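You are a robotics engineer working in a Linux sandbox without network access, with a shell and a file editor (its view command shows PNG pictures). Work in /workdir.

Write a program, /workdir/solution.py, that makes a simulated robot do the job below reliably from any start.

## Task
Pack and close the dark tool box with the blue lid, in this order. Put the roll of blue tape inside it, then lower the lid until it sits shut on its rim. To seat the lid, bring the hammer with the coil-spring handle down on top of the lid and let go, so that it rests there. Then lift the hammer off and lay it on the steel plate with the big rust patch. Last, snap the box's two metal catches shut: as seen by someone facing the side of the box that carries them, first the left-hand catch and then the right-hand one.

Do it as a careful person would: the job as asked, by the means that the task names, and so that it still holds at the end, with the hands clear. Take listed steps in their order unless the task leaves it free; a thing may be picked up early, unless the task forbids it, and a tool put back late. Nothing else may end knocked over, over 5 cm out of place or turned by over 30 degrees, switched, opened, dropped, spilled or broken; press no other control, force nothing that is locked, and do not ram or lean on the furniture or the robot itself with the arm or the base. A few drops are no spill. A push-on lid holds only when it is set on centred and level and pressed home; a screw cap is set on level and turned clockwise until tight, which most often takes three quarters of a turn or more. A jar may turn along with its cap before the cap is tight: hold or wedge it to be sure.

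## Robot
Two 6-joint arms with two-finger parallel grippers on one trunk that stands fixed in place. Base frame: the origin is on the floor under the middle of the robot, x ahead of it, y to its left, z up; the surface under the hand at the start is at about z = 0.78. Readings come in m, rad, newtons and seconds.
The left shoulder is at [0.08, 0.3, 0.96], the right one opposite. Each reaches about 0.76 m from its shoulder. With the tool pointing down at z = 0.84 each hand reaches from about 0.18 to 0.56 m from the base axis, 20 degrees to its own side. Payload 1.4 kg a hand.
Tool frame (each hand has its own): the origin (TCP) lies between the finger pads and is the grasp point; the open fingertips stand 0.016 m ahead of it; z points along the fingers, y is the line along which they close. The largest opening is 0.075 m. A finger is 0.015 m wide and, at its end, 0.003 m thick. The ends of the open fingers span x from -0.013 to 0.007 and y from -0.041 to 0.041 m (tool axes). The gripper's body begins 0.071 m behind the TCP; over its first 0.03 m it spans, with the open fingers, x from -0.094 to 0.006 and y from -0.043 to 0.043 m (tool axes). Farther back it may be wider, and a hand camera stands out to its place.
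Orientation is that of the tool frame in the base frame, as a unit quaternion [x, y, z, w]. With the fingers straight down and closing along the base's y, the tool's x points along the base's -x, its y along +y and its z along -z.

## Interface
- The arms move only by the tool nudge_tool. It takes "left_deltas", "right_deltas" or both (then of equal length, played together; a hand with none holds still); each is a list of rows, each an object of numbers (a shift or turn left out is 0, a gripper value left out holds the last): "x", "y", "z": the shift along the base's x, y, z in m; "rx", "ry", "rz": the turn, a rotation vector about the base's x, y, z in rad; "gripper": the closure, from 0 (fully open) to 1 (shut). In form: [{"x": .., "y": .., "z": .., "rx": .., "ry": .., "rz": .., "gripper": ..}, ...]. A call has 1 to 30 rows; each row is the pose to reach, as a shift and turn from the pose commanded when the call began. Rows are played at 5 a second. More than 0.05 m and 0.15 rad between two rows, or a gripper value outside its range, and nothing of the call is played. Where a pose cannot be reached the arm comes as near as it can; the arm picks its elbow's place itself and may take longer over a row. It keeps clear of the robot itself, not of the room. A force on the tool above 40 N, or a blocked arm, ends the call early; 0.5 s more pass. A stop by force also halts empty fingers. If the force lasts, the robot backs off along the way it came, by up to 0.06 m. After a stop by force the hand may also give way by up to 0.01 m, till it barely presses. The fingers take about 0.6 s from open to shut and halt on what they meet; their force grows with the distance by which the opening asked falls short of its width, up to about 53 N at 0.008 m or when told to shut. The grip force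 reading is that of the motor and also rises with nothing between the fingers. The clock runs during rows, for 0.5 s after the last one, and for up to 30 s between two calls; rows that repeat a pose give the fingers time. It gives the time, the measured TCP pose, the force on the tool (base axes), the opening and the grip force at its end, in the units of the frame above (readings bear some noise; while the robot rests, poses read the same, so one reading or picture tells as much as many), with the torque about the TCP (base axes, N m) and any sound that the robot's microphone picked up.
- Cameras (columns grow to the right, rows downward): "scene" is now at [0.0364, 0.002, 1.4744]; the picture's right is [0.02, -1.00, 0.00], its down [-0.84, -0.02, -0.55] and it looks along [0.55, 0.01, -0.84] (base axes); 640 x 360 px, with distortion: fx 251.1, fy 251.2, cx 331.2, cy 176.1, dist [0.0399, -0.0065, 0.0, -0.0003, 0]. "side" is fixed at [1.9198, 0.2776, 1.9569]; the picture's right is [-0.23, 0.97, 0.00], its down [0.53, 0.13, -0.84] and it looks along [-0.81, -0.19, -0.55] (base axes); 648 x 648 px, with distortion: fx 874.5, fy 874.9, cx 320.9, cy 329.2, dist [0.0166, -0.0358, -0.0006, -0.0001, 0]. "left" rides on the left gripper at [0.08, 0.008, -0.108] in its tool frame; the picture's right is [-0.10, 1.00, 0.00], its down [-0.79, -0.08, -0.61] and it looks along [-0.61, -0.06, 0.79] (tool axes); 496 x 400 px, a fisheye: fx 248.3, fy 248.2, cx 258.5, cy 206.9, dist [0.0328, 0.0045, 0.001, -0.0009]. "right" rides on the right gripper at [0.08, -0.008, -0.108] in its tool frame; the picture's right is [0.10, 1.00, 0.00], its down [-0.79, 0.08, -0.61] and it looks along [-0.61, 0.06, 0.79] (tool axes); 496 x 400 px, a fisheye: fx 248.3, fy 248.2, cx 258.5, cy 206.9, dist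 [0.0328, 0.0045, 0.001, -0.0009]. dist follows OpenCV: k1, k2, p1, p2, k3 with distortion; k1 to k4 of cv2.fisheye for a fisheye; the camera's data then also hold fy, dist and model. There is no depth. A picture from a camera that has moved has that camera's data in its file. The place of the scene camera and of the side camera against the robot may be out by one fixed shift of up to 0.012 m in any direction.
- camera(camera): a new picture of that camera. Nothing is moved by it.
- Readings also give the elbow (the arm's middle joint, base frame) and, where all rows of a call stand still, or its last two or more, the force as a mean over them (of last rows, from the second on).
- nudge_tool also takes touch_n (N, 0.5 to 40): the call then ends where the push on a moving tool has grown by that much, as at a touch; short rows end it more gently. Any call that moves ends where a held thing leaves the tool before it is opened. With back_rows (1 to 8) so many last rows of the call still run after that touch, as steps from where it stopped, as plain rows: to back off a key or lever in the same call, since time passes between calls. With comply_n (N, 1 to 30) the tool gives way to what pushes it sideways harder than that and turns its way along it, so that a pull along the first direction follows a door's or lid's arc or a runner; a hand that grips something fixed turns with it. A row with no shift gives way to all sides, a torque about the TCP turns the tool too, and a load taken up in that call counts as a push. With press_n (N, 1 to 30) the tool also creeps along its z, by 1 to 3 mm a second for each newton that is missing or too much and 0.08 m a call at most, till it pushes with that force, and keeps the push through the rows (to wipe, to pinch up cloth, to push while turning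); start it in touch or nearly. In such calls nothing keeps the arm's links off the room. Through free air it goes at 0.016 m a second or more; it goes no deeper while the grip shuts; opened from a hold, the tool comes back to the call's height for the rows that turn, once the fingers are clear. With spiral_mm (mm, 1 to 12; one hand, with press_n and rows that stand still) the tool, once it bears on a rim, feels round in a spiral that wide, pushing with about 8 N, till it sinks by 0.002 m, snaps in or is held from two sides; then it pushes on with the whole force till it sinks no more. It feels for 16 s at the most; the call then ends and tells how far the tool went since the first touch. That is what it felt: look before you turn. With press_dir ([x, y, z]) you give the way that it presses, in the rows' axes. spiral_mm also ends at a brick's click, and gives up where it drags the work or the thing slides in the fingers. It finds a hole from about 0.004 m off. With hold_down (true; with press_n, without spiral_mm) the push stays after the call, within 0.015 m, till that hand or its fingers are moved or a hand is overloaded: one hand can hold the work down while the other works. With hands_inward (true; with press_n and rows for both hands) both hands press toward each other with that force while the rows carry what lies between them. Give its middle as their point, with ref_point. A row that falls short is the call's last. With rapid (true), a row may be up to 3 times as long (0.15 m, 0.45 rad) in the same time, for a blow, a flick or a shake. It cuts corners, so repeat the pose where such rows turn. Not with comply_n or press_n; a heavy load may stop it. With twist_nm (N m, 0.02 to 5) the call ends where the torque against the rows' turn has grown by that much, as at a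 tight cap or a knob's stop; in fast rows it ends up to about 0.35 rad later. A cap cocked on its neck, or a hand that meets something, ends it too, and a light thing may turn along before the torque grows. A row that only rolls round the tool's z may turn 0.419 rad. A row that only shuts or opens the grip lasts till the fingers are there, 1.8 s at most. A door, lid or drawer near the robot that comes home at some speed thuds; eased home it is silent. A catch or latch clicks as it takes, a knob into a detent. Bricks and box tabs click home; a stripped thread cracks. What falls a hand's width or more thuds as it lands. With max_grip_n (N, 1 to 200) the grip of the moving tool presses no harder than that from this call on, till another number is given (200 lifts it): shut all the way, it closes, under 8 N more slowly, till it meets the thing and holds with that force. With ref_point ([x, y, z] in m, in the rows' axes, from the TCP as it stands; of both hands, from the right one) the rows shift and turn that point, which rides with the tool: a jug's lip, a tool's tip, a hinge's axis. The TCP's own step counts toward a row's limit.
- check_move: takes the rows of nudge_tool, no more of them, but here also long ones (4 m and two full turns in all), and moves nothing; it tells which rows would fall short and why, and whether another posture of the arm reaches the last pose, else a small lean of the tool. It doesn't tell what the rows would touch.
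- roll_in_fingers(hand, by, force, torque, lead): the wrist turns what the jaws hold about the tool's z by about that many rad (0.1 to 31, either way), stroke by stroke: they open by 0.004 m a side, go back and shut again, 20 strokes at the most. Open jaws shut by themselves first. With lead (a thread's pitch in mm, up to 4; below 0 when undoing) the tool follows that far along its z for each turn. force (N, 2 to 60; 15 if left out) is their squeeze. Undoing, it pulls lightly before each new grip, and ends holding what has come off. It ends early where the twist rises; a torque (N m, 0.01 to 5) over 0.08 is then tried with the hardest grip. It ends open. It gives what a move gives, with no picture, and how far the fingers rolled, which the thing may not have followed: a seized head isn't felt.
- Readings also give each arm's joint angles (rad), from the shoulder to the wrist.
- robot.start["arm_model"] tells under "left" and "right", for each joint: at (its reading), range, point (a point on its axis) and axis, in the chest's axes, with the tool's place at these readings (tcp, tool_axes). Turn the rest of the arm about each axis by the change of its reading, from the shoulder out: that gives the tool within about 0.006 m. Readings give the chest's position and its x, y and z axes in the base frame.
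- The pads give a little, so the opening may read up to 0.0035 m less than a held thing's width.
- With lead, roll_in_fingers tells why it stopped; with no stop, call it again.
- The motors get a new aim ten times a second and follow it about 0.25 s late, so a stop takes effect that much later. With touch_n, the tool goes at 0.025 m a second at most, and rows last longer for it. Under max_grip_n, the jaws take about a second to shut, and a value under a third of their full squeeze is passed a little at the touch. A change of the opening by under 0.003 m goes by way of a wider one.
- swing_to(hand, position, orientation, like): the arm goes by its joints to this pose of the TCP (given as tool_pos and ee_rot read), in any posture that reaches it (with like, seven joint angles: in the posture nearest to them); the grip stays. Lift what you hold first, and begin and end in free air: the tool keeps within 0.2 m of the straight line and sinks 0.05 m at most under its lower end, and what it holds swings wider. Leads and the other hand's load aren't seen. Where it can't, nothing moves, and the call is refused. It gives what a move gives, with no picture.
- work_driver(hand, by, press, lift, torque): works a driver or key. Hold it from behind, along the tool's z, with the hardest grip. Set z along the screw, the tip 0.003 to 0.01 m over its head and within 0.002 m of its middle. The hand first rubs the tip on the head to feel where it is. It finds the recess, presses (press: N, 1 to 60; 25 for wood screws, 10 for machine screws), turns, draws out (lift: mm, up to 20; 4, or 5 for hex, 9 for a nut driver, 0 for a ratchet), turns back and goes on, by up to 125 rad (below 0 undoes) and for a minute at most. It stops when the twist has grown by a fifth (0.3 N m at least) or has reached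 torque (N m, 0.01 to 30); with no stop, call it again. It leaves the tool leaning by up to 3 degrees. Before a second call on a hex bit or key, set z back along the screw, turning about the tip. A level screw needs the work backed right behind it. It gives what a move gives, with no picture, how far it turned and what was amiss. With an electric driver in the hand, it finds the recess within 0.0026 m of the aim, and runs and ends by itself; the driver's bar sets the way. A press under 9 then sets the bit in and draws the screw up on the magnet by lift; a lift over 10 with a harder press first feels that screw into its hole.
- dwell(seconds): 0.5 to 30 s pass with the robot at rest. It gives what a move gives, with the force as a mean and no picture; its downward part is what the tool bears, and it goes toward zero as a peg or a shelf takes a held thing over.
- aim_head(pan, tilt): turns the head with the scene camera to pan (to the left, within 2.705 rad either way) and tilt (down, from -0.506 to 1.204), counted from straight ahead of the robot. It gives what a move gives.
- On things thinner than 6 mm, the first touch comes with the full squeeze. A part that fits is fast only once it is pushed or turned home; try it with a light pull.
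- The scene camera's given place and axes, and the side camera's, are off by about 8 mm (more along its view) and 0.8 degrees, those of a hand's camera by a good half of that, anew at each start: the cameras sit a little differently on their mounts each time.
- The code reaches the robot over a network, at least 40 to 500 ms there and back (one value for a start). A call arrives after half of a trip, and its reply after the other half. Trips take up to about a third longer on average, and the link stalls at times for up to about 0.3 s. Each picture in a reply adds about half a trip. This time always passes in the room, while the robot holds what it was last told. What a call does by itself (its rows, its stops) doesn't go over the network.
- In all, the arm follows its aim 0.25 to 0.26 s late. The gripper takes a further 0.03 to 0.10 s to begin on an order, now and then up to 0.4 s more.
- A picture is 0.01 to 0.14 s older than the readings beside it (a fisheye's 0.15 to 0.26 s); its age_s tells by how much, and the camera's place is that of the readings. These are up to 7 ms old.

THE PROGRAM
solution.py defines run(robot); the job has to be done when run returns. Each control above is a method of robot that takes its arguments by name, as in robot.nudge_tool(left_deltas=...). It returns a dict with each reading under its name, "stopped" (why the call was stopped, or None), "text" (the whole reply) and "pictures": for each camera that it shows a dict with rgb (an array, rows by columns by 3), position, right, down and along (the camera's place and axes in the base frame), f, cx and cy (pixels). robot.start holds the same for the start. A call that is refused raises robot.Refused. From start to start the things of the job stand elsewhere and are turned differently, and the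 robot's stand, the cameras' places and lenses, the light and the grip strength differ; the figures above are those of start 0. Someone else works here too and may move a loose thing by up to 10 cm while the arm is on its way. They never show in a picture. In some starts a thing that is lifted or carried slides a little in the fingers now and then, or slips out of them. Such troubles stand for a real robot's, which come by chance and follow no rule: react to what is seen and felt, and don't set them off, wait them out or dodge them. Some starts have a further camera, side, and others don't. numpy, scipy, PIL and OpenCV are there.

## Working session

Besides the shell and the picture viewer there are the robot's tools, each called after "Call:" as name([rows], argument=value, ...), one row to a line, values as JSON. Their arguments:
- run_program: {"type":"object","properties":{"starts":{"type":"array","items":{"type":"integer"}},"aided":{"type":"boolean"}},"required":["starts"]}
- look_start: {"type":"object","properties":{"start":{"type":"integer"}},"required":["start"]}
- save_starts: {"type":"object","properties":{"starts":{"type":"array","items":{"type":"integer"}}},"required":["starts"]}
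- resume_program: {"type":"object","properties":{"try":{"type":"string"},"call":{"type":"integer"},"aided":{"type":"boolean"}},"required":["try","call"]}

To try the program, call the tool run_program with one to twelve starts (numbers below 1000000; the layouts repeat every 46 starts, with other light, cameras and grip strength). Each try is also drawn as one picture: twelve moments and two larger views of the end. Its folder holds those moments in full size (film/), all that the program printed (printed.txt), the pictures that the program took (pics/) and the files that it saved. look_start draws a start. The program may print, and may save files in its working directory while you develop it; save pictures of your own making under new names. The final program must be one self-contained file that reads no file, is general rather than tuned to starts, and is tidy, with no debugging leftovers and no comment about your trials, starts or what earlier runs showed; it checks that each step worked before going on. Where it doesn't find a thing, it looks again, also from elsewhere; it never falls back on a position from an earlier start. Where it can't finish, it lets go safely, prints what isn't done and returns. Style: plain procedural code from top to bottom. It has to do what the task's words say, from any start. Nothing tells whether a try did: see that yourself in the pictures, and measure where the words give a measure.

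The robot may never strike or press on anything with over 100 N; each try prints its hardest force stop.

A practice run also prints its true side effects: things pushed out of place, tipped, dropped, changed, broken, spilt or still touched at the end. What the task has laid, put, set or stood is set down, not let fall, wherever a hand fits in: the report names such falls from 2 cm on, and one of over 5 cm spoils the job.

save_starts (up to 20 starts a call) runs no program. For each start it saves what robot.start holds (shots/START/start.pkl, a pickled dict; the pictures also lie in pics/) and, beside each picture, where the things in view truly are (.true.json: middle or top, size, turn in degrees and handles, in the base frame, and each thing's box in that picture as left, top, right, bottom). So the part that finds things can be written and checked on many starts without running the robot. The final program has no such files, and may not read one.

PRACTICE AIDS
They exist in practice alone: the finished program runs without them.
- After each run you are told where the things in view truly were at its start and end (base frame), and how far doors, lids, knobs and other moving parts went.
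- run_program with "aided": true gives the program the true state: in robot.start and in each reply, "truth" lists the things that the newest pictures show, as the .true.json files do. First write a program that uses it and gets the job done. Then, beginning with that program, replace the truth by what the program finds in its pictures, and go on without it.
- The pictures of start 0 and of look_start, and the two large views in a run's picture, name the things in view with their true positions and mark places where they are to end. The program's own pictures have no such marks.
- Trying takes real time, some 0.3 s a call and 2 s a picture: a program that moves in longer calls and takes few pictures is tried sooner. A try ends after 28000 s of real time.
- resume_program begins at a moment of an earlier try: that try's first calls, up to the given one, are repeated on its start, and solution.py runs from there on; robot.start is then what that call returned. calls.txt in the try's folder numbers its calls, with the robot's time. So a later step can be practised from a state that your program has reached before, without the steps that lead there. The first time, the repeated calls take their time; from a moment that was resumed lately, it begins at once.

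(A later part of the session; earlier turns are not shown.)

Call:
run_program(starts=[31,32,181,33,34,35,37,38,39,41], aided=true)

```text
start 31: the program ran to its end; ended at 313 s after 162 calls; force stops 0; side effects: none; picture: runs/016_start31/film.png
truly, at the start (base frame, m): masking tape middle [0.263, 0.054, 0.792], turned -75.0 degrees; tool box middle [0.62, -0.008, 0.841], turned 169.0 degrees; tool box lid middle [0.585, -0.179, 0.998], turned to 105.0 degrees (shut 0.0, open 105.0); chipping hammer middle [0.536, 0.226, 0.794], turned -180.0 degrees; rusty base plate middle [0.487, -0.291, 0.784], turned -33.0 degrees; left tool box catch middle [0.755, 0.097, 0.879], turned to 90.0 degrees (shut 0.0, open 90.0); right tool box catch middle [0.536, 0.141, 0.879], turned to 90.0 degrees (shut 0.0, open 90.0); fine grinding disc middle [0.448, 0.47, 0.789], turned 120.0 degrees; small bolt middle [0.364, 0.55, 0.784], turned 90.0 degrees; small bolt middle [0.324, 0.55, 0.784], turned 90.0 degrees; tube offcut middle [0.46, -0.57, 0.792], turned 110.0 degrees; tube offcut middle [0.545, -0.55, 0.792], turned -170.0 degrees; wire brush middle [0.6, 0.5, 0.8], turned 90.0 degrees; fibre sanding disc middle [0.468, 0.631, 0.782], turned 120.0 degrees; fibre sanding disc middle [0.459, 0.641, 0.784], turned 160.0 degrees; flat file middle [0.68, 0.508, 0.789], turned 90.0 degrees
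truly, at the end (base frame, m): masking tape middle [0.611, -0.018, 0.796], turned 8.0 degrees; tool box middle [0.613, -0.013, 0.841], turned 167.0 degrees; tool box lid middle [0.613, -0.011, 0.947], turned to -0.0 degrees (shut 0.0, open 105.0); chipping hammer middle [0.514, -0.321, 0.8], turned 147.0 degrees; rusty base plate middle [0.487, -0.291, 0.784], turned -33.0 degrees; left tool box catch middle [0.747, 0.073, 0.901], turned to 0.0 degrees (shut 0.0, open 90.0); right tool box catch middle [0.528, 0.123, 0.901], turned to 0.0 degrees (shut 0.0, open 90.0); small bolt middle [0.324, 0.55, 0.784], turned 90.0 degrees; socket switch middle [0.224, 0.695, 0.834], turned to 10.0 degrees (shut -10.0, open 10.0); small bolt middle [0.364, 0.55, 0.784], turned 90.0 degrees; fine grinding disc middle [0.448, 0.47, 0.789], turned 120.0 degrees; tube offcut middle [0.46, -0.57, 0.792], turned 110.0 degrees; fibre sanding disc middle [0.459, 0.641, 0.784], turned 160.0 degrees; vice jaw middle [0.148, -0.81, 0.85], slid to -0.0 (shut 0.0, open 0.08); fibre sanding disc middle [0.468, 0.631, 0.782], turned 120.0 degrees; tube offcut middle [0.5, -0.635, 0.792], turned 150.0 degrees
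truly, parts that move: tool box lid turns from 0 (shut) to 105 (open) degrees: 105 at the start, -0 to 105 on the way, -0 at the end; left tool box catch turns from 0 (shut) to 90 (open) degrees: 90 at the start, -0 to 90 on the way, 0 at the end; right tool box catch turns from 0 (shut) to 90 (open) degrees: 90 at the start, -0 to 90 on the way, 0 at the end; socket switch turns from -10 (shut) to 10 (open) degrees: 10 at the start, 10 to 10 on the way, 10 at the end; vice jaw slides from 0 (shut) to 80 (open) mm: -0 at the start, -0 to -0 on the way, -0 at the end; vice screw bar turns from 0 (shut) to 200 (open) degrees: -0 at the start, -0 to -0 on the way, -0 at the end; spindle lock button slides from 0 (shut) to 4 (open) mm: -0 at the start, -0 to -0 on the way, -0 at the end; grinder switch slides from 0 (shut) to 10 (open) mm: -0 at the start, -0 to -0 on the way, -0 at the end
Trouble, trying to lay the hammer on the plate: the hammer isn't where it was

start 32: the program ran to its end; ended at 314 s after 150 calls; force stops 0; side effects: none; picture: runs/016_start32/film.png
truly, at the start (base frame, m): masking tape middle [0.249, 0.039, 0.792], turned -7.0 degrees; tool box middle [0.528, -0.07, 0.841], turned 180.0 degrees; tool box lid middle [0.528, -0.245, 0.998], turned to 105.0 degrees (shut 0.0, open 105.0); chipping hammer middle [0.487, 0.225, 0.794], turned -85.0 degrees; rusty base plate middle [0.528, -0.285, 0.784], turned -69.0 degrees; left tool box catch middle [0.64, 0.06, 0.879], turned to 90.0 degrees (shut 0.0, open 90.0); right tool box catch middle [0.416, 0.06, 0.879], turned to 90.0 degrees (shut 0.0, open 90.0); fine grinding disc middle [0.448, 0.47, 0.789], turned 120.0 degrees; tube offcut middle [0.46, -0.57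, 0.792], turned 110.0 degrees; tube offcut middle [0.545, -0.55, 0.792], turned -170.0 degrees; small bolt middle [0.364, 0.55, 0.784], turned 90.0 degrees; tube offcut middle [0.5, -0.635, 0.792], turned 150.0 degrees; small bolt middle [0.324, 0.55, 0.784], turned 90.0 degrees; wire brush middle [0.6, 0.5, 0.8], turned 90.0 degrees; fibre sanding disc middle [0.468, 0.631, 0.782], turned 120.0 degrees; flat file middle [0.68, 0.508, 0.789], turned 90.0 degrees
truly, at the end (base frame, m): masking tape middle [0.505, -0.065, 0.796], turned 176.0 degrees; tool box middle [0.529, -0.07, 0.841], turned -180.0 degrees; tool box lid middle [0.529, -0.068, 0.947], turned to -0.0 degrees (shut 0.0, open 105.0); chipping hammer middle [0.554, -0.291, 0.8], turned -180.0 degrees; rusty base plate middle [0.528, -0.285, 0.784], turned -69.0 degrees; left tool box catch middle [0.64, 0.044, 0.901], turned to 0.0 degrees (shut 0.0, open 90.0); right tool box catch middle [0.416, 0.044, 0.901], turned to 0.0 degrees (shut 0.0, open 90.0); socket switch middle [0.224, 0.695, 0.834], turned to 10.0 degrees (shut -10.0, open 10.0); small bolt middle [0.324, 0.55, 0.784], turned 90.0 degrees; small bolt middle [0.364, 0.55, 0.784], turned 90.0 degrees; grinder plug middle [0.225, 0.78, 0.842], turned 90.0 degrees; fine grinding disc middle [0.448, 0.47, 0.789], turned 120.0 degrees; tube offcut middle [0.46, -0.57, 0.792], turned 110.0 degrees; vice jaw middle [0.148, -0.81, 0.85], slid to -0.0 (shut 0.0, open 0.08); fibre sanding disc middle [0.459, 0.641, 0.784], turned 160.0 degrees; fibre sanding disc middle [0.468, 0.631, 0.782], turned 120.0 degrees
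truly, parts that move: tool box lid turns from 0 (shut) to 105 (open) degrees: 105 at the start, -0 to 105 on the way, -0 at the end; left tool box catch turns from 0 (shut) to 90 (open) degrees: 90 at the start, -0 to 90 on the way, 0 at the end; right tool box catch turns from 0 (shut) to 90 (open) degrees: 90 at the start, -0 to 90 on the way, 0 at the end; socket switch turns from -10 (shut) to 10 (open) degrees: 10 at the start, 10 to 10 on the way, 10 at the end; vice jaw slides from 0 (shut) to 80 (open) mm: -0 at the start, -0 to -0 on the way, -0 at the end; vice screw bar turns from 0 (shut) to 200 (open) degrees: -0 at the start, -0 to -0 on the way, -0 at the end; spindle lock button slides from 0 (shut) to 4 (open) mm: -0 at the start, -0 to -0 on the way, -0 at the end

start 181: the program ran to its end; ended at 409 s after 187 calls; force stops 0; side effects: none; picture: runs/016_start181/film.png
truly, at the start (base frame, m): masking tape middle [0.358, 0.05, 0.792], turned -156.0 degrees; tool box middle [0.668, -0.12, 0.841], turned 180.0 degrees; tool box lid middle [0.668, -0.295, 0.998], turned to 105.0 degrees (shut 0.0, open 105.0); chipping hammer middle [0.617, 0.154, 0.794], turned -94.0 degrees; rusty base plate middle [0.507, -0.477, 0.784], turned 68.0 degrees; left tool box catch middle [0.78, 0.01, 0.879], turned to 90.0 degrees (shut 0.0, open 90.0); right tool box catch middle [0.556, 0.01, 0.879], turned to 90.0 degrees (shut 0.0, open 90.0); fine grinding disc middle [0.548, 0.42, 0.789], turned 120.0 degrees; small bolt middle [0.424, 0.5, 0.784], turned 90.0 degrees; small bolt middle [0.464, 0.5, 0.784], turned 90.0 degrees; fibre sanding disc middle [0.568, 0.581, 0.782], turned 120.0 degrees; fibre sanding disc middle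 [0.559, 0.591, 0.784], turned 160.0 degrees; wire brush middle [0.7, 0.45, 0.8], turned 90.0 degrees; fibre sanding disc middle [0.588, 0.634, 0.781], turned 90.0 degrees; tube offcut middle [0.56, -0.62, 0.792], turned 110.0 degrees; flat file middle [0.78, 0.458, 0.789], turned 90.0 degrees
truly, at the end (base frame, m): masking tape middle [0.626, -0.135, 0.796], turned 159.0 degrees; tool box middle [0.659, -0.124, 0.841], turned 179.0 degrees; tool box lid middle [0.659, -0.122, 0.947], turned to -0.0 degrees (shut 0.0, open 105.0); chipping hammer middle [0.495, -0.501, 0.8], turned 80.0 degrees; rusty base plate middle [0.507, -0.477, 0.784], turned 68.0 degrees; left tool box catch middle [0.772, -0.012, 0.901], turned to 0.0 degrees (shut 0.0, open 90.0); right tool box catch middle [0.548, -0.009, 0.901], turned to 0.0 degrees (shut 0.0, open 90.0); small bolt middle [0.424, 0.5, 0.784], turned 90.0 degrees; small bolt middle [0.464, 0.5, 0.784], turned 90.0 degrees; vice jaw middle [0.248, -0.86, 0.85], slid to -0.0 (shut 0.0, open 0.08); fine grinding disc middle [0.548, 0.42, 0.789], turned 120.0 degrees; vice screw bar middle [0.173, -0.86, 0.826], turned to -0.0 degrees (shut 0.0, open 200.0); fibre sanding disc middle [0.559, 0.591, 0.784], turned 160.0 degrees; fibre sanding disc middle [0.568, 0.581, 0.782], turned 120.0 degrees; tube offcut middle [0.56, -0.62, 0.792], turned 110.0 degrees
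truly, parts that move: tool box lid turns from 0 (shut) to 105 (open) degrees: 105 at the start, -0 to 105 on the way, -0 at the end; left tool box catch turns from 0 (shut) to 90 (open) degrees: 90 at the start, -0 to 90 on the way, 0 at the end; right tool box catch turns from 0 (shut) to 90 (open) degrees: 90 at the start, -0 to 90 on the way, 0 at the end; vice jaw slides from 0 (shut) to 80 (open) mm: -0 at the start, -0 to -0 on the way, -0 at the end; vice screw bar turns from 0 (shut) to 200 (open) degrees: -0 at the start, -0 to -0 on the way, -0 at the end; socket switch turns from -10 (shut) to 10 (open) degrees: 10 at the start, 10 to 10 on the way, 10 at the end; spindle lock button slides from 0 (shut) to 4 (open) mm: -0 at the start, -0 to -0 on the way, -0 at the end; grinder switch slides from 0 (shut) to 10 (open) mm: -0 at the start, -0 to -0 on the way, -0 at the end
Trouble, trying to rest the hammer on the lid: the hammer isn't where it was

start 33: the program ran to its end; ended at 308 s after 151 calls; force stops 0; side effects: none; picture: runs/016_start33/film.png
truly, at the start (base frame, m): masking tape middle [0.298, -0.028, 0.792], turned -97.0 degrees; tool box middle [0.62, -0.102, 0.841], turned -166.0 degrees; tool box lid middle [0.663, -0.271, 0.998], turned to 105.0 degrees (shut 0.0, open 105.0); chipping hammer middle [0.492, 0.199, 0.794], turned -174.0 degrees; rusty base plate middle [0.341, -0.553, 0.784], turned 40.0 degrees; left tool box catch middle [0.697, 0.051, 0.879], turned to 90.0 degrees (shut 0.0, open 90.0); right tool box catch middle [0.48, -0.004, 0.879], turned to 90.0 degrees (shut 0.0, open 90.0); fine grinding disc middle [0.498, 0.47, 0.789], turned 120.0 degrees; small bolt middle [0.414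, 0.55, 0.784], turned 90.0 degrees; small bolt middle [0.374, 0.55, 0.784], turned 90.0 degrees; wire brush middle [0.65, 0.5, 0.8], turned 90.0 degrees; tube offcut middle [0.51, -0.57, 0.792], turned 110.0 degrees; fibre sanding disc middle [0.518, 0.631, 0.782], turned 120.0 degrees; fibre sanding disc middle [0.509, 0.641, 0.784], turned 160.0 degrees; tube offcut middle [0.595, -0.55, 0.792], turned -170.0 degrees; flat file middle [0.73, 0.508, 0.789], turned 90.0 degrees
truly, at the end (base frame, m): masking tape middle [0.622, -0.124, 0.796], turned -132.0 degrees; tool box middle [0.621, -0.103, 0.841], turned -166.0 degrees; tool box lid middle [0.621, -0.101, 0.947], turned to -0.0 degrees (shut 0.0, open 105.0); chipping hammer middle [0.359, -0.541, 0.8], turned -145.0 degrees; rusty base plate middle [0.341, -0.553, 0.784], turned 40.0 degrees; left tool box catch middle [0.702, 0.035, 0.901], turned to 0.0 degrees (shut 0.0, open 90.0); right tool box catch middle [0.485, -0.019, 0.901], turned to 0.0 degrees (shut 0.0, open 90.0); small bolt middle [0.374, 0.55, 0.784], turned 90.0 degrees; small bolt middle [0.414, 0.55, 0.784], turned 90.0 degrees; vice jaw middle [0.198, -0.81, 0.85], slid to -0.0 (shut 0.0, open 0.08); fine grinding disc middle [0.498, 0.47, 0.789], turned 120.0 degrees; vice screw bar middle [0.123, -0.81, 0.826], turned to -0.0 degrees (shut 0.0, open 200.0); tube offcut middle [0.51, -0.57, 0.792], turned 110.0 degrees; fibre sanding disc middle [0.509, 0.641, 0.784], turned 160.0 degrees; fibre sanding disc middle [0.518, 0.631, 0.782], turned 120.0 degrees; tube offcut middle [0.55, -0.635, 0.792], turned 150.0 degrees
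truly, parts that move: tool box lid turns from 0 (shut) to 105 (open) degrees: 105 at the start, -0 to 105 on the way, -0 at the end; left tool box catch turns from 0 (shut) to 90 (open) degrees: 90 at the start, -0 to 90 on the way, 0 at the end; right tool box catch turns from 0 (shut) to 90 (open) degrees: 90 at the start, -0 to 90 on the way, 0 at the end; vice jaw slides from 0 (shut) to 80 (open) mm: -0 at the start, -0 to -0 on the way, -0 at the end; vice screw bar turns from 0 (shut) to 200 (open) degrees: -0 at the start, -0 to -0 on the way, -0 at the end; spindle lock button slides from 0 (shut) to 4 (open) mm: -0 at the start, -0 to -0 on the way, -0 at the end; socket switch turns from -10 (shut) to 10 (open) degrees: 10 at the start, 10 to 10 on the way, 10 at the end

start 34: the program ran to its end; ended at 394 s after 188 calls; force stops 0; side effects: none; picture: runs/016_start34/film.png
truly, at the start (base frame, m): masking tape middle [0.332, 0.068, 0.792], turned -134.0 degrees; tool box middle [0.57, -0.14, 0.841], turned 180.0 degrees; tool box lid middle [0.57, -0.315, 0.998], turned to 105.0 degrees (shut 0.0, open 105.0); chipping hammer middle [0.54, 0.208, 0.794], turned 71.0 degrees; rusty base plate middle [0.476, -0.362, 0.784], turned 85.0 degrees; left tool box catch middle [0.682, -0.01, 0.879], turned to 90.0 degrees (shut 0.0, open 90.0); right tool box catch middle [0.458, -0.01, 0.879], turned to 90.0 degrees (shut 0.0, open 90.0); fine grinding disc middle [0.548, 0.47, 0.789], turned 120.0 degrees; tube offcut middle [0.56, -0.57, 0.792], turned 110.0 degrees; small bolt middle [0.424, 0.55, 0.784], turned 90.0 degrees; small bolt middle [0.464, 0.55, 0.784], turned 90.0 degrees; tube offcut middle [0.645, -0.55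, 0.792], turned -170.0 degrees; tube offcut middle [0.6, -0.635, 0.792], turned 150.0 degrees; fibre sanding disc middle [0.568, 0.631, 0.782], turned 120.0 degrees; wire brush middle [0.7, 0.5, 0.8], turned 90.0 degrees; fibre sanding disc middle [0.559, 0.641, 0.784], turned 160.0 degrees
truly, at the end (base frame, m): masking tape middle [0.562, -0.16, 0.796], turned 139.0 degrees; tool box middle [0.57, -0.141, 0.841], turned -180.0 degrees; tool box lid middle [0.57, -0.139, 0.947], turned to -0.0 degrees (shut 0.0, open 105.0); chipping hammer middle [0.51, -0.372, 0.8], turned -164.0 degrees; rusty base plate middle [0.476, -0.362, 0.784], turned 85.0 degrees; left tool box catch middle [0.682, -0.027, 0.901], turned to 0.0 degrees (shut 0.0, open 90.0); right tool box catch middle [0.458, -0.028, 0.901], turned to 0.0 degrees (shut 0.0, open 90.0); socket switch middle [0.324, 0.695, 0.834], turned to 10.0 degrees (shut -10.0, open 10.0); small bolt middle [0.424, 0.55, 0.784], turned 90.0 degrees; vice jaw middle [0.248, -0.81, 0.85], slid to -0.0 (shut 0.0, open 0.08); small bolt middle [0.464, 0.55, 0.784], turned 90.0 degrees; vice screw bar middle [0.173, -0.81, 0.826], turned to -0.0 degrees (shut 0.0, open 200.0); tube offcut middle [0.56, -0.57, 0.792], turned 110.0 degrees; fine grinding disc middle [0.548, 0.47, 0.789], turned 120.0 degrees; fibre sanding disc middle [0.559, 0.641, 0.784], turned 160.0 degrees; fibre sanding disc middle [0.568, 0.631, 0.782], turned 120.0 degrees
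truly, parts that move: tool box lid turns from 0 (shut) to 105 (open) degrees: 105 at the start, -0 to 105 on the way, -0 at the end; left tool box catch turns from 0 (shut) to 90 (open) degrees: 90 at the start, -0 to 90 on the way, 0 at the end; right tool box catch turns from 0 (shut) to 90 (open) degrees: 90 at the start, -0 to 90 on the way, 0 at the end; socket switch turns from -10 (shut) to 10 (open) degrees: 10 at the start, 10 to 10 on the way, 10 at the end; vice jaw slides from 0 (shut) to 80 (open) mm: -0 at the start, -0 to -0 on the way, -0 at the end; vice screw bar turns from 0 (shut) to 200 (open) degrees: -0 at the start, -0 to -0 on the way, -0 at the end; spindle lock button slides from 0 (shut) to 4 (open) mm: -0 at the start, -0 to -0 on the way, -0 at the end
Trouble, trying to rest the hammer on the lid: the hammer isn't where it was

start 35: the program ran to its end; ended at 347 s after 157 calls; force stops 0; side effects: none; picture: runs/016_start35/film.png
truly, at the start (base frame, m): masking tape middle [0.426, 0.1, 0.792], turned -177.0 degrees; tool box middle [0.505, -0.143, 0.841], turned -165.0 degrees; tool box lid middle [0.55, -0.312, 0.998], turned to 105.0 degrees (shut 0.0, open 105.0); chipping hammer middle [0.518, 0.243, 0.794], turned 0.0 degrees; rusty base plate middle [0.54, -0.393, 0.784], turned 11.0 degrees; left tool box catch middle [0.58, 0.011, 0.879], turned to 90.0 degrees (shut 0.0, open 90.0); right tool box catch middle [0.363, -0.047, 0.879], turned to 90.0 degrees (shut 0.0, open 90.0); fine grinding disc middle [0.498, 0.47, 0.789], turned 120.0 degrees; small bolt middle [0.374, 0.55, 0.784], turned 90.0 degrees; small bolt middle [0.414, 0.55, 0.784], turned 90.0 degrees; tube offcut middle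 [0.51, -0.57, 0.792], turned 110.0 degrees; vice jaw middle [0.198, -0.81, 0.85], slid to -0.0 (shut 0.0, open 0.08); vice screw bar middle [0.123, -0.81, 0.826], turned to -0.0 degrees (shut 0.0, open 200.0); tube offcut middle [0.55, -0.635, 0.792], turned 150.0 degrees; socket switch middle [0.274, 0.695, 0.834], turned to 10.0 degrees (shut -10.0, open 10.0); tube offcut middle [0.595, -0.55, 0.792], turned -170.0 degrees
truly, at the end (base frame, m): masking tape middle [0.394, -0.172, 0.796], turned 27.0 degrees; tool box middle [0.5, -0.145, 0.841], turned -166.0 degrees; tool box lid middle [0.499, -0.144, 0.947], turned to -0.0 degrees (shut 0.0, open 105.0); chipping hammer middle [0.577, -0.398, 0.801], turned -177.0 degrees; rusty base plate middle [0.54, -0.393, 0.784], turned 11.0 degrees; left tool box catch middle [0.581, -0.008, 0.901], turned to 0.0 degrees (shut 0.0, open 90.0); right tool box catch middle [0.363, -0.062, 0.901], turned to 0.0 degrees (shut 0.0, open 90.0); small bolt middle [0.374, 0.55, 0.784], turned 90.0 degrees; small bolt middle [0.414, 0.55, 0.784], turned 90.0 degrees; vice jaw middle [0.198, -0.81, 0.85], slid to -0.0 (shut 0.0, open 0.08); vice screw bar middle [0.123, -0.81, 0.826], turned to -0.0 degrees (shut 0.0, open 200.0); fine grinding disc middle [0.498, 0.47, 0.789], turned 120.0 degrees; tube offcut middle [0.51, -0.57, 0.792], turned 110.0 degrees; fibre sanding disc middle [0.509, 0.641, 0.784], turned 160.0 degrees; fibre sanding disc middle [0.518, 0.631, 0.782], turned 120.0 degrees; tube offcut middle [0.55, -0.635, 0.792], turned 150.0 degrees
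truly, parts that move: tool box lid turns from 0 (shut) to 105 (open) degrees: 105 at the start, -0 to 105 on the way, -0 at the end; left tool box catch turns from 0 (shut) to 90 (open) degrees: 90 at the start, -0 to 90 on the way, 0 at the end; right tool box catch turns from 0 (shut) to 90 (open) degrees: 90 at the start, -0 to 90 on the way, 0 at the end; vice jaw slides from 0 (shut) to 80 (open) mm: -0 at the start, -0 to -0 on the way, -0 at the end; vice screw bar turns from 0 (shut) to 200 (open) degrees: -0 at the start, -0 to -0 on the way, -0 at the end; socket switch turns from -10 (shut) to 10 (open) degrees: 10 at the start, 10 to 10 on the way, 10 at the end; spindle lock button slides from 0 (shut) to 4 (open) mm: -0 at the start, -0 to -0 on the way, -0 at the end; grinder switch slides from 0 (shut) to 10 (open) mm: -0 at the start, -0 to -0 on the way, -0 at the end

start 37: the program ran to its end; ended at 351 s after 149 calls; force stops 0; side effects: none; picture: runs/016_start37/film.png
truly, at the start (base frame, m): masking tape middle [0.278, 0.155, 0.792], turned -93.0 degrees; tool box middle [0.552, -0.12, 0.841], turned 180.0 degrees; tool box lid middle [0.552, -0.295, 0.998], turned to 105.0 degrees (shut 0.0, open 105.0); chipping hammer middle [0.522, 0.146, 0.794], turned 96.0 degrees; rusty base plate middle [0.483, -0.375, 0.784], turned -63.0 degrees; left tool box catch middle [0.664, 0.01, 0.879], turned to 90.0 degrees (shut 0.0, open 90.0); right tool box catch middle [0.44, 0.01, 0.879], turned to 90.0 degrees (shut 0.0, open 90.0); fine grinding disc middle [0.448, 0.42, 0.789], turned 120.0 degrees; small bolt middle [0.364, 0.5, 0.784], turned 90.0 degrees; small bolt middle [0.324, 0.5, 0.784], turned 90.0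 degrees; tube offcut middle [0.46, -0.62, 0.792], turned 110.0 degrees; tube offcut middle [0.545, -0.6, 0.792], turned -170.0 degrees; wire brush middle [0.6, 0.45, 0.8], turned 90.0 degrees; fibre sanding disc middle [0.468, 0.581, 0.782], turned 120.0 degrees; fibre sanding disc middle [0.459, 0.591, 0.784], turned 160.0 degrees; tube offcut middle [0.5, -0.685, 0.792], turned 150.0 degrees
truly, at the end (base frame, m): masking tape middle [0.535, -0.112, 0.796], turned -152.0 degrees; tool box middle [0.552, -0.121, 0.841], turned -180.0 degrees; tool box lid middle [0.552, -0.119, 0.947], turned to -0.0 degrees (shut 0.0, open 105.0); chipping hammer middle [0.503, -0.39, 0.8], turned 166.0 degrees; rusty base plate middle [0.483, -0.375, 0.784], turned -63.0 degrees; left tool box catch middle [0.664, -0.007, 0.901], turned to 0.0 degrees (shut 0.0, open 90.0); right tool box catch middle [0.44, -0.007, 0.901], turned to 0.0 degrees (shut 0.0, open 90.0); socket switch middle [0.224, 0.645, 0.834], turned to 10.0 degrees (shut -10.0, open 10.0); small bolt middle [0.324, 0.5, 0.784], turned 90.0 degrees; grinder plug middle [0.225, 0.73, 0.842], turned 90.0 degrees; small bolt middle [0.364, 0.5, 0.784], turned 90.0 degrees; fine grinding disc middle [0.448, 0.42, 0.789], turned 120.0 degrees; fibre sanding disc middle [0.459, 0.591, 0.784], turned 160.0 degrees; fibre sanding disc middle [0.468, 0.581, 0.782], turned 120.0 degrees; tube offcut middle [0.46, -0.62, 0.792], turned 110.0 degrees; fibre sanding disc middle [0.488, 0.634, 0.781], turned 90.0 degrees
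truly, parts that move: tool box lid turns from 0 (shut) to 105 (open) degrees: 105 at the start, -0 to 105 on the way, -0 at the end; left tool box catch turns from 0 (shut) to 90 (open) degrees: 90 at the start, -0 to 90 on the way, 0 at the end; right tool box catch turns from 0 (shut) to 90 (open) degrees: 90 at the start, -0 to 90 on the way, 0 at the end; socket switch turns from -10 (shut) to 10 (open) degrees: 10 at the start, 10 to 10 on the way, 10 at the end; vice jaw slides from 0 (shut) to 80 (open) mm: -0 at the start, -0 to -0 on the way, -0 at the end; spindle lock button slides from 0 (shut) to 4 (open) mm: -0 at the start, -0 to -0 on the way, -0 at the end; grinder switch slides from 0 (shut) to 10 (open) mm: -0 at the start, -0 to -0 on the way, -0 at the end; vice screw bar turns from 0 (shut) to 200 (open) degrees: -0 at the start, -0 to -0 on the way, -0 at the end

start 38: the program ran to its end; ended at 343 s after 149 calls; force stops 0; side effects: none; picture: runs/016_start38/film.png
truly, at the start (base frame, m): masking tape middle [0.391, 0.25, 0.792], turned 90.0 degrees; tool box middle [0.576, 0.04, 0.841], turned -177.0 degrees; tool box lid middle [0.585, -0.134, 0.998], turned to 105.0 degrees (shut 0.0, open 105.0); chipping hammer middle [0.558, 0.321, 0.794], turned 86.0 degrees; rusty base plate middle [0.53, -0.33, 0.784], turned -104.0 degrees; left tool box catch middle [0.681, 0.175, 0.879], turned to 90.0 degrees (shut 0.0, open 90.0); right tool box catch middle [0.457, 0.163, 0.879], turned to 90.0 degrees (shut 0.0, open 90.0); tube offcut middle [0.66, -0.42, 0.792], turned 110.0 degrees; vice jaw middle [0.348, -0.66, 0.85], slid to -0.0 (shut 0.0, open 0.08); tube offcut middle [0.7, -0.485, 0.792],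 turned 150.0 degrees; tube offcut middle [0.745, -0.4, 0.792], turned -170.0 degrees; vice screw bar middle [0.273, -0.66, 0.826], turned to -0.0 degrees (shut 0.0, open 200.0); fine grinding disc middle [0.648, 0.62, 0.789], turned 120.0 degrees; small bolt middle [0.524, 0.7, 0.784], turned 90.0 degrees; offcut tin middle [0.7, -0.62, 0.835], turned 90.0 degrees; small bolt middle [0.564, 0.7, 0.784], turned 90.0 degrees
truly, at the end (base frame, m): masking tape middle [0.561, 0.025, 0.796], turned 65.0 degrees; tool box middle [0.577, 0.041, 0.841], turned -177.0 degrees; tool box lid middle [0.577, 0.043, 0.947], turned to -0.0 degrees (shut 0.0, open 105.0); chipping hammer middle [0.525, -0.366, 0.801], turned 83.0 degrees; rusty base plate middle [0.53, -0.33, 0.784], turned -104.0 degrees; left tool box catch middle [0.682, 0.161, 0.901], turned to 0.0 degrees (shut 0.0, open 90.0); right tool box catch middle [0.458, 0.148, 0.901], turned to 0.0 degrees (shut 0.0, open 90.0); vice screw bar middle [0.273, -0.66, 0.826], turned to -0.0 degrees (shut 0.0, open 200.0); vice jaw middle [0.348, -0.66, 0.85], slid to -0.0 (shut 0.0, open 0.08); socket switch middle [0.424, 0.845, 0.834], turned to 10.0 degrees (shut -10.0, open 10.0)
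truly, parts that move: tool box lid turns from 0 (shut) to 105 (open) degrees: 105 at the start, -0 to 105 on the way, -0 at the end; left tool box catch turns from 0 (shut) to 90 (open) degrees: 90 at the start, -0 to 90 on the way, 0 at the end; right tool box catch turns from 0 (shut) to 90 (open) degrees: 90 at the start, -0 to 90 on the way, 0 at the end; vice jaw slides from 0 (shut) to 80 (open) mm: -0 at the start, -0 to -0 on the way, -0 at the end; vice screw bar turns from 0 (shut) to 200 (open) degrees: -0 at the start, -0 to -0 on the way, -0 at the end; socket switch turns from -10 (shut) to 10 (open) degrees: 10 at the start, 10 to 10 on the way, 10 at the end

start 39: the program ran to its end; ended at 353 s after 146 calls; force stops 0; side effects: none; picture: runs/016_start39/film.png
truly, at the start (base frame, m): masking tape middle [0.313, 0.095, 0.792], turned 90.0 degrees; tool box middle [0.518, -0.125, 0.841], turned 177.0 degrees; tool box lid middle [0.509, -0.299, 0.998], turned to 105.0 degrees (shut 0.0, open 105.0); chipping hammer middle [0.478, 0.198, 0.794], turned 96.0 degrees; rusty base plate middle [0.296, -0.363, 0.784], turned 128.0 degrees; left tool box catch middle [0.637, -0.002, 0.879], turned to 90.0 degrees (shut 0.0, open 90.0); right tool box catch middle [0.413, 0.01, 0.879], turned to 90.0 degrees (shut 0.0, open 90.0); tube offcut middle [0.51, -0.52, 0.792], turned 110.0 degrees; tube offcut middle [0.595, -0.5, 0.792], turned -170.0 degrees; tube offcut middle [0.55, -0.585, 0.792], turned 150.0 degrees; fine grinding disc middle [0.498, 0.52, 0.789], turned 120.0 degrees; small bolt middle [0.374, 0.6, 0.784], turned 90.0 degrees; small bolt middle [0.414, 0.6, 0.784], turned 90.0 degrees; offcut tin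 middle [0.55, -0.72, 0.835], turned 90.0 degrees; wire brush middle [0.65, 0.55, 0.8], turned 90.0 degrees; vice jaw middle [0.198, -0.76, 0.85], slid to -0.0 (shut 0.0, open 0.08)
truly, at the end (base frame, m): masking tape middle [0.493, -0.138, 0.796], turned 11.0 degrees; tool box middle [0.512, -0.12, 0.841], turned 175.0 degrees; tool box lid middle [0.512, -0.118, 0.947], turned to -0.0 degrees (shut 0.0, open 105.0); chipping hammer middle [0.3, -0.326, 0.8], turned -73.0 degrees; rusty base plate middle [0.296, -0.363, 0.784], turned 128.0 degrees; left tool box catch middle [0.633, -0.015, 0.901], turned to 0.0 degrees (shut 0.0, open 90.0); right tool box catch middle [0.41, 0.003, 0.901], turned to 0.1 degrees (shut 0.0, open 90.0); vice jaw middle [0.198, -0.76, 0.85], slid to -0.0 (shut 0.0, open 0.08); small bolt middle [0.374, 0.6, 0.784], turned 90.0 degrees; vice screw bar middle [0.123, -0.76, 0.826], turned to -0.0 degrees (shut 0.0, open 200.0); small bolt middle [0.414, 0.6, 0.784], turned 90.0 degrees; fine grinding disc middle [0.498, 0.52, 0.789], turned 120.0 degrees; tube offcut middle [0.51, -0.52, 0.792], turned 110.0 degrees; tube offcut middle [0.55, -0.585, 0.792], turned 150.0 degrees; fibre sanding disc middle [0.509, 0.691, 0.784], turned 160.0 degrees; fibre sanding disc middle [0.518, 0.681, 0.782], turned 120.0 degrees
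truly, parts that move: tool box lid turns from 0 (shut) to 105 (open) degrees: 105 at the start, -0 to 105 on the way, -0 at the end; left tool box catch turns from 0 (shut) to 90 (open) degrees: 90 at the start, -0 to 90 on the way, 0 at the end; right tool box catch turns from 0 (shut) to 90 (open) degrees: 90 at the start, 0.1 to 90 on the way, 0.1 at the end; vice jaw slides from 0 (shut) to 80 (open) mm: -0 at the start, -0 to -0 on the way, -0 at the end; vice screw bar turns from 0 (shut) to 200 (open) degrees: -0 at the start, -0 to -0 on the way, -0 at the end; spindle lock button slides from 0 (shut) to 4 (open) mm: -0 at the start, -0 to -0 on the way, -0 at the end; socket switch turns from -10 (shut) to 10 (open) degrees: 10 at the start, 10 to 10 on the way, 10 at the end; grinder switch slides from 0 (shut) to 10 (open) mm: -0 at the start, -0 to -0 on the way, -0 at the end

start 41: the program ran to its end; ended at 499 s after 204 calls; force stops 0; side effects: none; picture: runs/016_start41/film.png
truly, at the start (base frame, m): masking tape middle [0.321, 0.151, 0.792], turned -157.0 degrees; tool box middle [0.577, -0.07, 0.841], turned 180.0 degrees; tool box lid middle [0.577, -0.245, 0.998], turned to 105.0 degrees (shut 0.0, open 105.0); chipping hammer middle [0.572, 0.204, 0.794], turned -86.0 degrees; rusty base plate middle [0.376, -0.347, 0.784], turned -91.0 degrees; left tool box catch middle [0.689, 0.06, 0.879], turned to 90.0 degrees (shut 0.0, open 90.0); right tool box catch middle [0.465, 0.06, 0.879], turned to 90.0 degrees (shut 0.0, open 90.0); fine grinding disc middle [0.498, 0.47, 0.789], turned 120.0 degrees; tube offcut middle [0.51, -0.57, 0.792], turned 110.0 degrees; small bolt middle [0.374, 0.55, 0.784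], turned 90.0 degrees; small bolt middle [0.414, 0.55, 0.784], turned 90.0 degrees; tube offcut middle [0.55, -0.635, 0.792], turned 150.0 degrees; wire brush middle [0.65, 0.5, 0.8], turned 90.0 degrees; fibre sanding disc middle [0.518, 0.631, 0.782], turned 120.0 degrees; fibre sanding disc middle [0.509, 0.641, 0.784], turned 160.0 degrees; flat file middle [0.73, 0.508, 0.789], turned 90.0 degrees
truly, at the end (base frame, m): masking tape middle [0.586, -0.094, 0.796], turned 153.0 degrees; tool box middle [0.577, -0.07, 0.841], turned 180.0 degrees; tool box lid middle [0.577, -0.068, 0.947], turned to -0.0 degrees (shut 0.0, open 105.0); chipping hammer middle [0.406, -0.354, 0.801], turned 127.0 degrees; rusty base plate middle [0.376, -0.347, 0.784], turned -91.0 degrees; left tool box catch middle [0.689, 0.044, 0.901], turned to 0.0 degrees (shut 0.0, open 90.0); right tool box catch middle [0.465, 0.044, 0.901], turned to 0.1 degrees (shut 0.0, open 90.0); socket switch middle [0.274, 0.695, 0.834], turned to 10.0 degrees (shut -10.0, open 10.0); small bolt middle [0.374, 0.55, 0.784], turned 90.0 degrees; grinder plug middle [0.275, 0.78, 0.842], turned 90.0 degrees; small bolt middle [0.414, 0.55, 0.784], turned 90.0 degrees; vice jaw middle [0.198, -0.81, 0.85], slid to -0.0 (shut 0.0, open 0.08); vice screw bar middle [0.123, -0.81, 0.826], turned to -0.0 degrees (shut 0.0, open 200.0); tube offcut middle [0.51, -0.57, 0.792], turned 110.0 degrees; fine grinding disc middle [0.498, 0.47, 0.789], turned 120.0 degrees; fibre sanding disc middle [0.509, 0.641, 0.784], turned 160.0 degrees
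truly, parts that move: tool box lid turns from 0 (shut) to 105 (open) degrees: 105 at the start, -0 to 105 on the way, -0 at the end; left tool box catch turns from 0 (shut) to 90 (open) degrees: 90 at the start, -0 to 90 on the way, 0 at the end; right tool box catch turns from 0 (shut) to 90 (open) degrees: 90 at the start, 0.1 to 90 on the way, 0.1 at the end; socket switch turns from -10 (shut) to 10 (open) degrees: 10 at the start, 10 to 10 on the way, 10 at the end; vice jaw slides from 0 (shut) to 80 (open) mm: -0 at the start, -0 to -0 on the way, -0 at the end; vice screw bar turns from 0 (shut) to 200 (open) degrees: -0 at the start, -0 to -0 on the way, -0 at the end; spindle lock button slides from 0 (shut) to 4 (open) mm: -0 at the start, -0 to -0 on the way, -0 at the end
Trouble, trying to put the tape in the box: the tape isn't where it was
Trouble, trying to rest the hammer on the lid: the hammer isn't where it was
Trouble, trying to rest the hammer on the lid: the hammer isn't where it was
Trouble, trying to rest the hammer on the lid: the hammer isn't where it was
```

```bash
cd /workdir; ls; ls runs | tail -20; wc -l dev/src/*.py; cat runs/016_start41/dev.txt
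```

```text
__pycache__
dev
pics
runs
shots
solution.py
start0
015_start140
015_start167
015_start181
015_start213
015_start25
015_start27
015_start28
015_start30
015_start31
015_start32
016_start181
016_start31
016_start32
016_start33
016_start34
016_start35
016_start37
016_start38
016_start39
016_start41
  150 dev/src/10_head.py
  102 dev/src/20_arm.py
  178 dev/src/30_pictures.py
  251 dev/src/35_things.py
  199 dev/src/50_motion.py
  256 dev/src/60_plans.py
   99 dev/src/70_finding.py
  271 dev/src/80_steps.py
 1506 total
   #1 t0 find_box [0.92] err [36 -2  0  0] lid 1.83
   #4 t7 find_box [0.93] err [35 -3  0  0] lid 1.83
   #6 t12 sight left box [0.87] err [ 16   3 -12  -1] lid 1.83
Done: find the tool box
   #8 t16 find_box [0.93] err [23  8  0  0] lid 1.83
   #9 t16 find tape [1.0, 0.16] err [15  4  0  0] 
   plan_tape 3s 0.42 right hold [-0.047 -0.003  0.017] [-0.029  0.468 -0.883] place [-0.017 -0.022  0.004 -1.045]
   #12 t30 sight right tape [1.0] err [-3 12 13  0] 
   #14 t32 sight right tape 0.008 [0.34, 0.95, 1.0] FAILED 
Trouble, trying to put the tape in the box: the tape isn't where it was
   #18 t44 find_box [0.93] err [24  7  0  0] lid 1.83
   #19 t44 find tape [1.0, 0.17, 0.16] err [15  4  0  0] 
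   plan_tape 3s 0.43 right hold [-0.047 -0.     0.017] [-0.005  0.471 -0.882] place [-0.017 -0.021  0.004 -0.985]
   #22 t56 sight right tape [1.0] err [-2 13 13  0] 
   #24 t58 sight right tape 0.008 [1.0] err [-3 17 14  0] 
   #28 t66 touch 3 calls 3 moved [  0.   3. -25.] z 0.8071 above -4
   #31 t70 shut right 0.0186
   #35 t79 sight right box 0.01 [0.93] err [20  3 11  1] lid 1.83
   #40 t89 touch 7 calls 3 moved [  7.   1. -31.] z 0.8071 above -5
   #44 t94 sight right box [0.94] err [17  4 12  2] lid 1.83
   #45 t94 sight right tape [0.99] err [ 5  7 19  0] 
Done: put the tape in the box
   #47 t102 find_box [0.93] err [23  6  0  0] lid 1.83
   plan_lid 0s 0.20 [-0.045  0.653 -0.164  0.001  0.075]
   #50 t109 sight right box [0.6] err [ 9  5 -1 -1] lid 1.83
   #54 t118 shut right 0.0242
   #63 t142 find_box [0.85] err [19  7  0  0] lid 0.00
Done: shut the lid
   #64 t142 find_box [0.86] err [18  8  0  1] lid 0.00
   #65 t142 find hammer [0.99, 0.55] err [11 -6  0  2] 
   plan_seating 6s 1.37 left hold [ 0.032 -0.003  0.019] [ 0.077  0.377 -0.923] place [-0.061  0.052  0.177  3.624]
   plan_seating 2s 0.94 right hold [0.032 0.    0.017] [ 0.469 -0.026 -0.883] place [-0.141 -0.038  0.177  1.1  ]
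   plan_seating 2s 0.94 right hold [0.03  0.    0.017] [ 0.47  -0.031 -0.882] place [-0.141 -0.039  0.177  1.102]
   plan_seating 2s 0.21 right hold [0.041 0.    0.017] [-0.511 -0.056 -0.858] place [-0.026 -0.059  0.177  3.079]
   plan_seating 2s 0.22 right hold [0.041 0.    0.017] [-0.514 -0.043 -0.857] place [-0.026 -0.055  0.177  3.116]
   plan_relay 12s 0.40 left hold [ 0.033 -0.001  0.017] [ 0.37   0.113 -0.922] place [-0.208  0.234  0.     3.921]
   #68 t173 sight left hammer [0.91] err [ 6  4 -8 -1] 
   #70 t176 sight left hammer 0.008 [0.83] err [ 1  3 -9 -3] 
   #73 t182 touch 3 calls 2 moved [  2.   1. -18.] z 0.7927 above 5
   #76 t186 shut left 0.0085
   #80 t194 sight left box 0.01 [0.8, 0.79] err [  4  -4 -14   0] lid 0.00
   #84 t203 touch 7 calls 2 moved [  5.  -3. -14.] z 0.7941 above 10
   #89 t214 find_box [0.87] err [18  7  0  0] lid 0.00
   #90 t214 find hammer [1.0, 0.56, 1.0] err [ 18   5 -14  -2] 
   plan_seating 6s 0.74 right hold [0.041 0.    0.016] [-0.52  -0.    -0.854] place [-0.026 -0.058  0.177  3.088]
   #93 t234 sight right hammer [0.95, 0.73] FAILED 
Trouble, trying to rest the hammer on the lid: the hammer isn't where it was
   #95 t241 find_box [0.87] err [18  8  0  0] lid 0.00
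   #96 t241 find hammer [1.0, 0.55, 1.0] err [ 18   6 -14  -2] 
   plan_seating 6s 0.74 right hold [0.041 0.    0.016] [-0.518 -0.    -0.855] place [-0.026 -0.053  0.177  3.137]
   #99 t262 sight right hammer [0.95, 0.73] FAILED 
Trouble, trying to rest the hammer on the lid: the hammer isn't where it was
   #101 t270 find_box [0.86] err [18  7  0  0] lid 0.00
   #102 t270 find hammer [1.0, 0.56, 1.0] err [ 16   5 -14  -2] 
   plan_seating 6s 0.74 right hold [0.041 0.    0.016] [-0.519 -0.001 -0.855] place [-0.026 -0.056  0.177  3.111]
   #105 t291 sight right hammer [0.81, 0.71] err [ 29  54 -22   4] 
   #107 t294 sight right hammer 0.008 [0.43] FAILED 
Trouble, trying to rest the hammer on the lid: the hammer isn't where it was
   #112 t305 find_box [0.87] err [19  8  0  0] lid 0.00
   #113 t305 find hammer [1.0, 0.55, 0.48] err [12  5  0 -2] 
   plan_seating 6s 0.23 right hold [0.04  0.    0.016] [-0.518 -0.027 -0.855] place [-0.026 -0.06   0.177  3.085]
   #116 t326 sight right hammer [0.95] err [-1 11 10  2] 
   #118 t328 sight right hammer 0.008 [0.84, 0.86] err [ -4  25 -11   5] 
   #121 t335 touch 3 calls 2 moved [ 0.  0. -0.] z 0.8081 above 23
   #124 t339 shut right 0.0084
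   #128 t348 sight right box 0.01 [0.81] err [ 9  1 11  2] lid 0.00
   #133 t357 touch 7 calls 3 moved [  1.   1. -33.] z 0.9823 above -3
   #138 t365 find_box [0.89] err [18  7  0  0] lid 0.00
   #139 t365 find hammer [0.74, 1.0, 1.0] err [-4 17 11  3] 
Done: rest the hammer on the lid
   #140 t365 find_box [0.88] err [19  8  0  0] lid 0.00
   #141 t365 find hammer [0.73, 1.0, 0.98] err [-3 18 11  3] 
   #142 t365 find plate [0.91] err [14  9  0  1] 
   plan_laying 2s 0.25 right hold [0.04  0.    0.017] [-0.494 -0.075 -0.866] place [-0.019 -0.017  0.008  0.734]
   #145 t386 sight right hammer [0.94] err [3 7 3 4] 
   #147 t388 sight right hammer 0.008 [0.68] err [5 7 5 5] 
   #150 t395 touch 3 calls 2 moved [  0.   0. -18.] z 0.9831 above 4
   #153 t398 shut right 0.0086
   #157 t406 sight right plate 0.01 [0.0] FAILED 
   #161 t414 touch 7 calls 2 moved [  9.  -0. -22.] z 0.8074 above 3
   #166 t421 find_box [0.87] err [18  7  0  0] lid 0.00
   #167 t421 find hammer [0.88, 0.55, 0.89] err [11 15  8  1] 
   #168 t421 find plate [0.9, 0.9] err [16 11  0  1] 
Done: lay the hammer on the plate
   #169 t421 find_box [0.87] err [18  7  0  0] lid 0.00
   plan_catch 0s 0.15 [ 0.    -1.153  0.276  1.507]
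   plan_catch 0s 0.15 [ 0.    -1.153  0.276  1.507]
   #170 t433 shut left 0.0
   #172 t440 sight left box [0.77, 0.75] err [ 21 -20 -18   0] lid 0.00
   #185  click
   #187 t464 push calls 18 heard click end False stroke y 0.139
Done: snap the left catch
   #188 t464 find_box [0.87] err [19  9  0  0] lid 0.00
   plan_catch 0s 0.09 [ 0.    -1.395  0.35  -1.571]
   plan_catch 0s 0.09 [-0.    -1.394  0.35  -1.571]
   #189 t467 shut left 0.0
   #191 t474 sight left box [0.82, 0.8] err [ 16 -19 -18   0] lid 0.00
   #202  click
   #203 t494 push calls 15 heard click end False stroke y 0.139
Done: snap the right catch
Done: draw the hands clear
```

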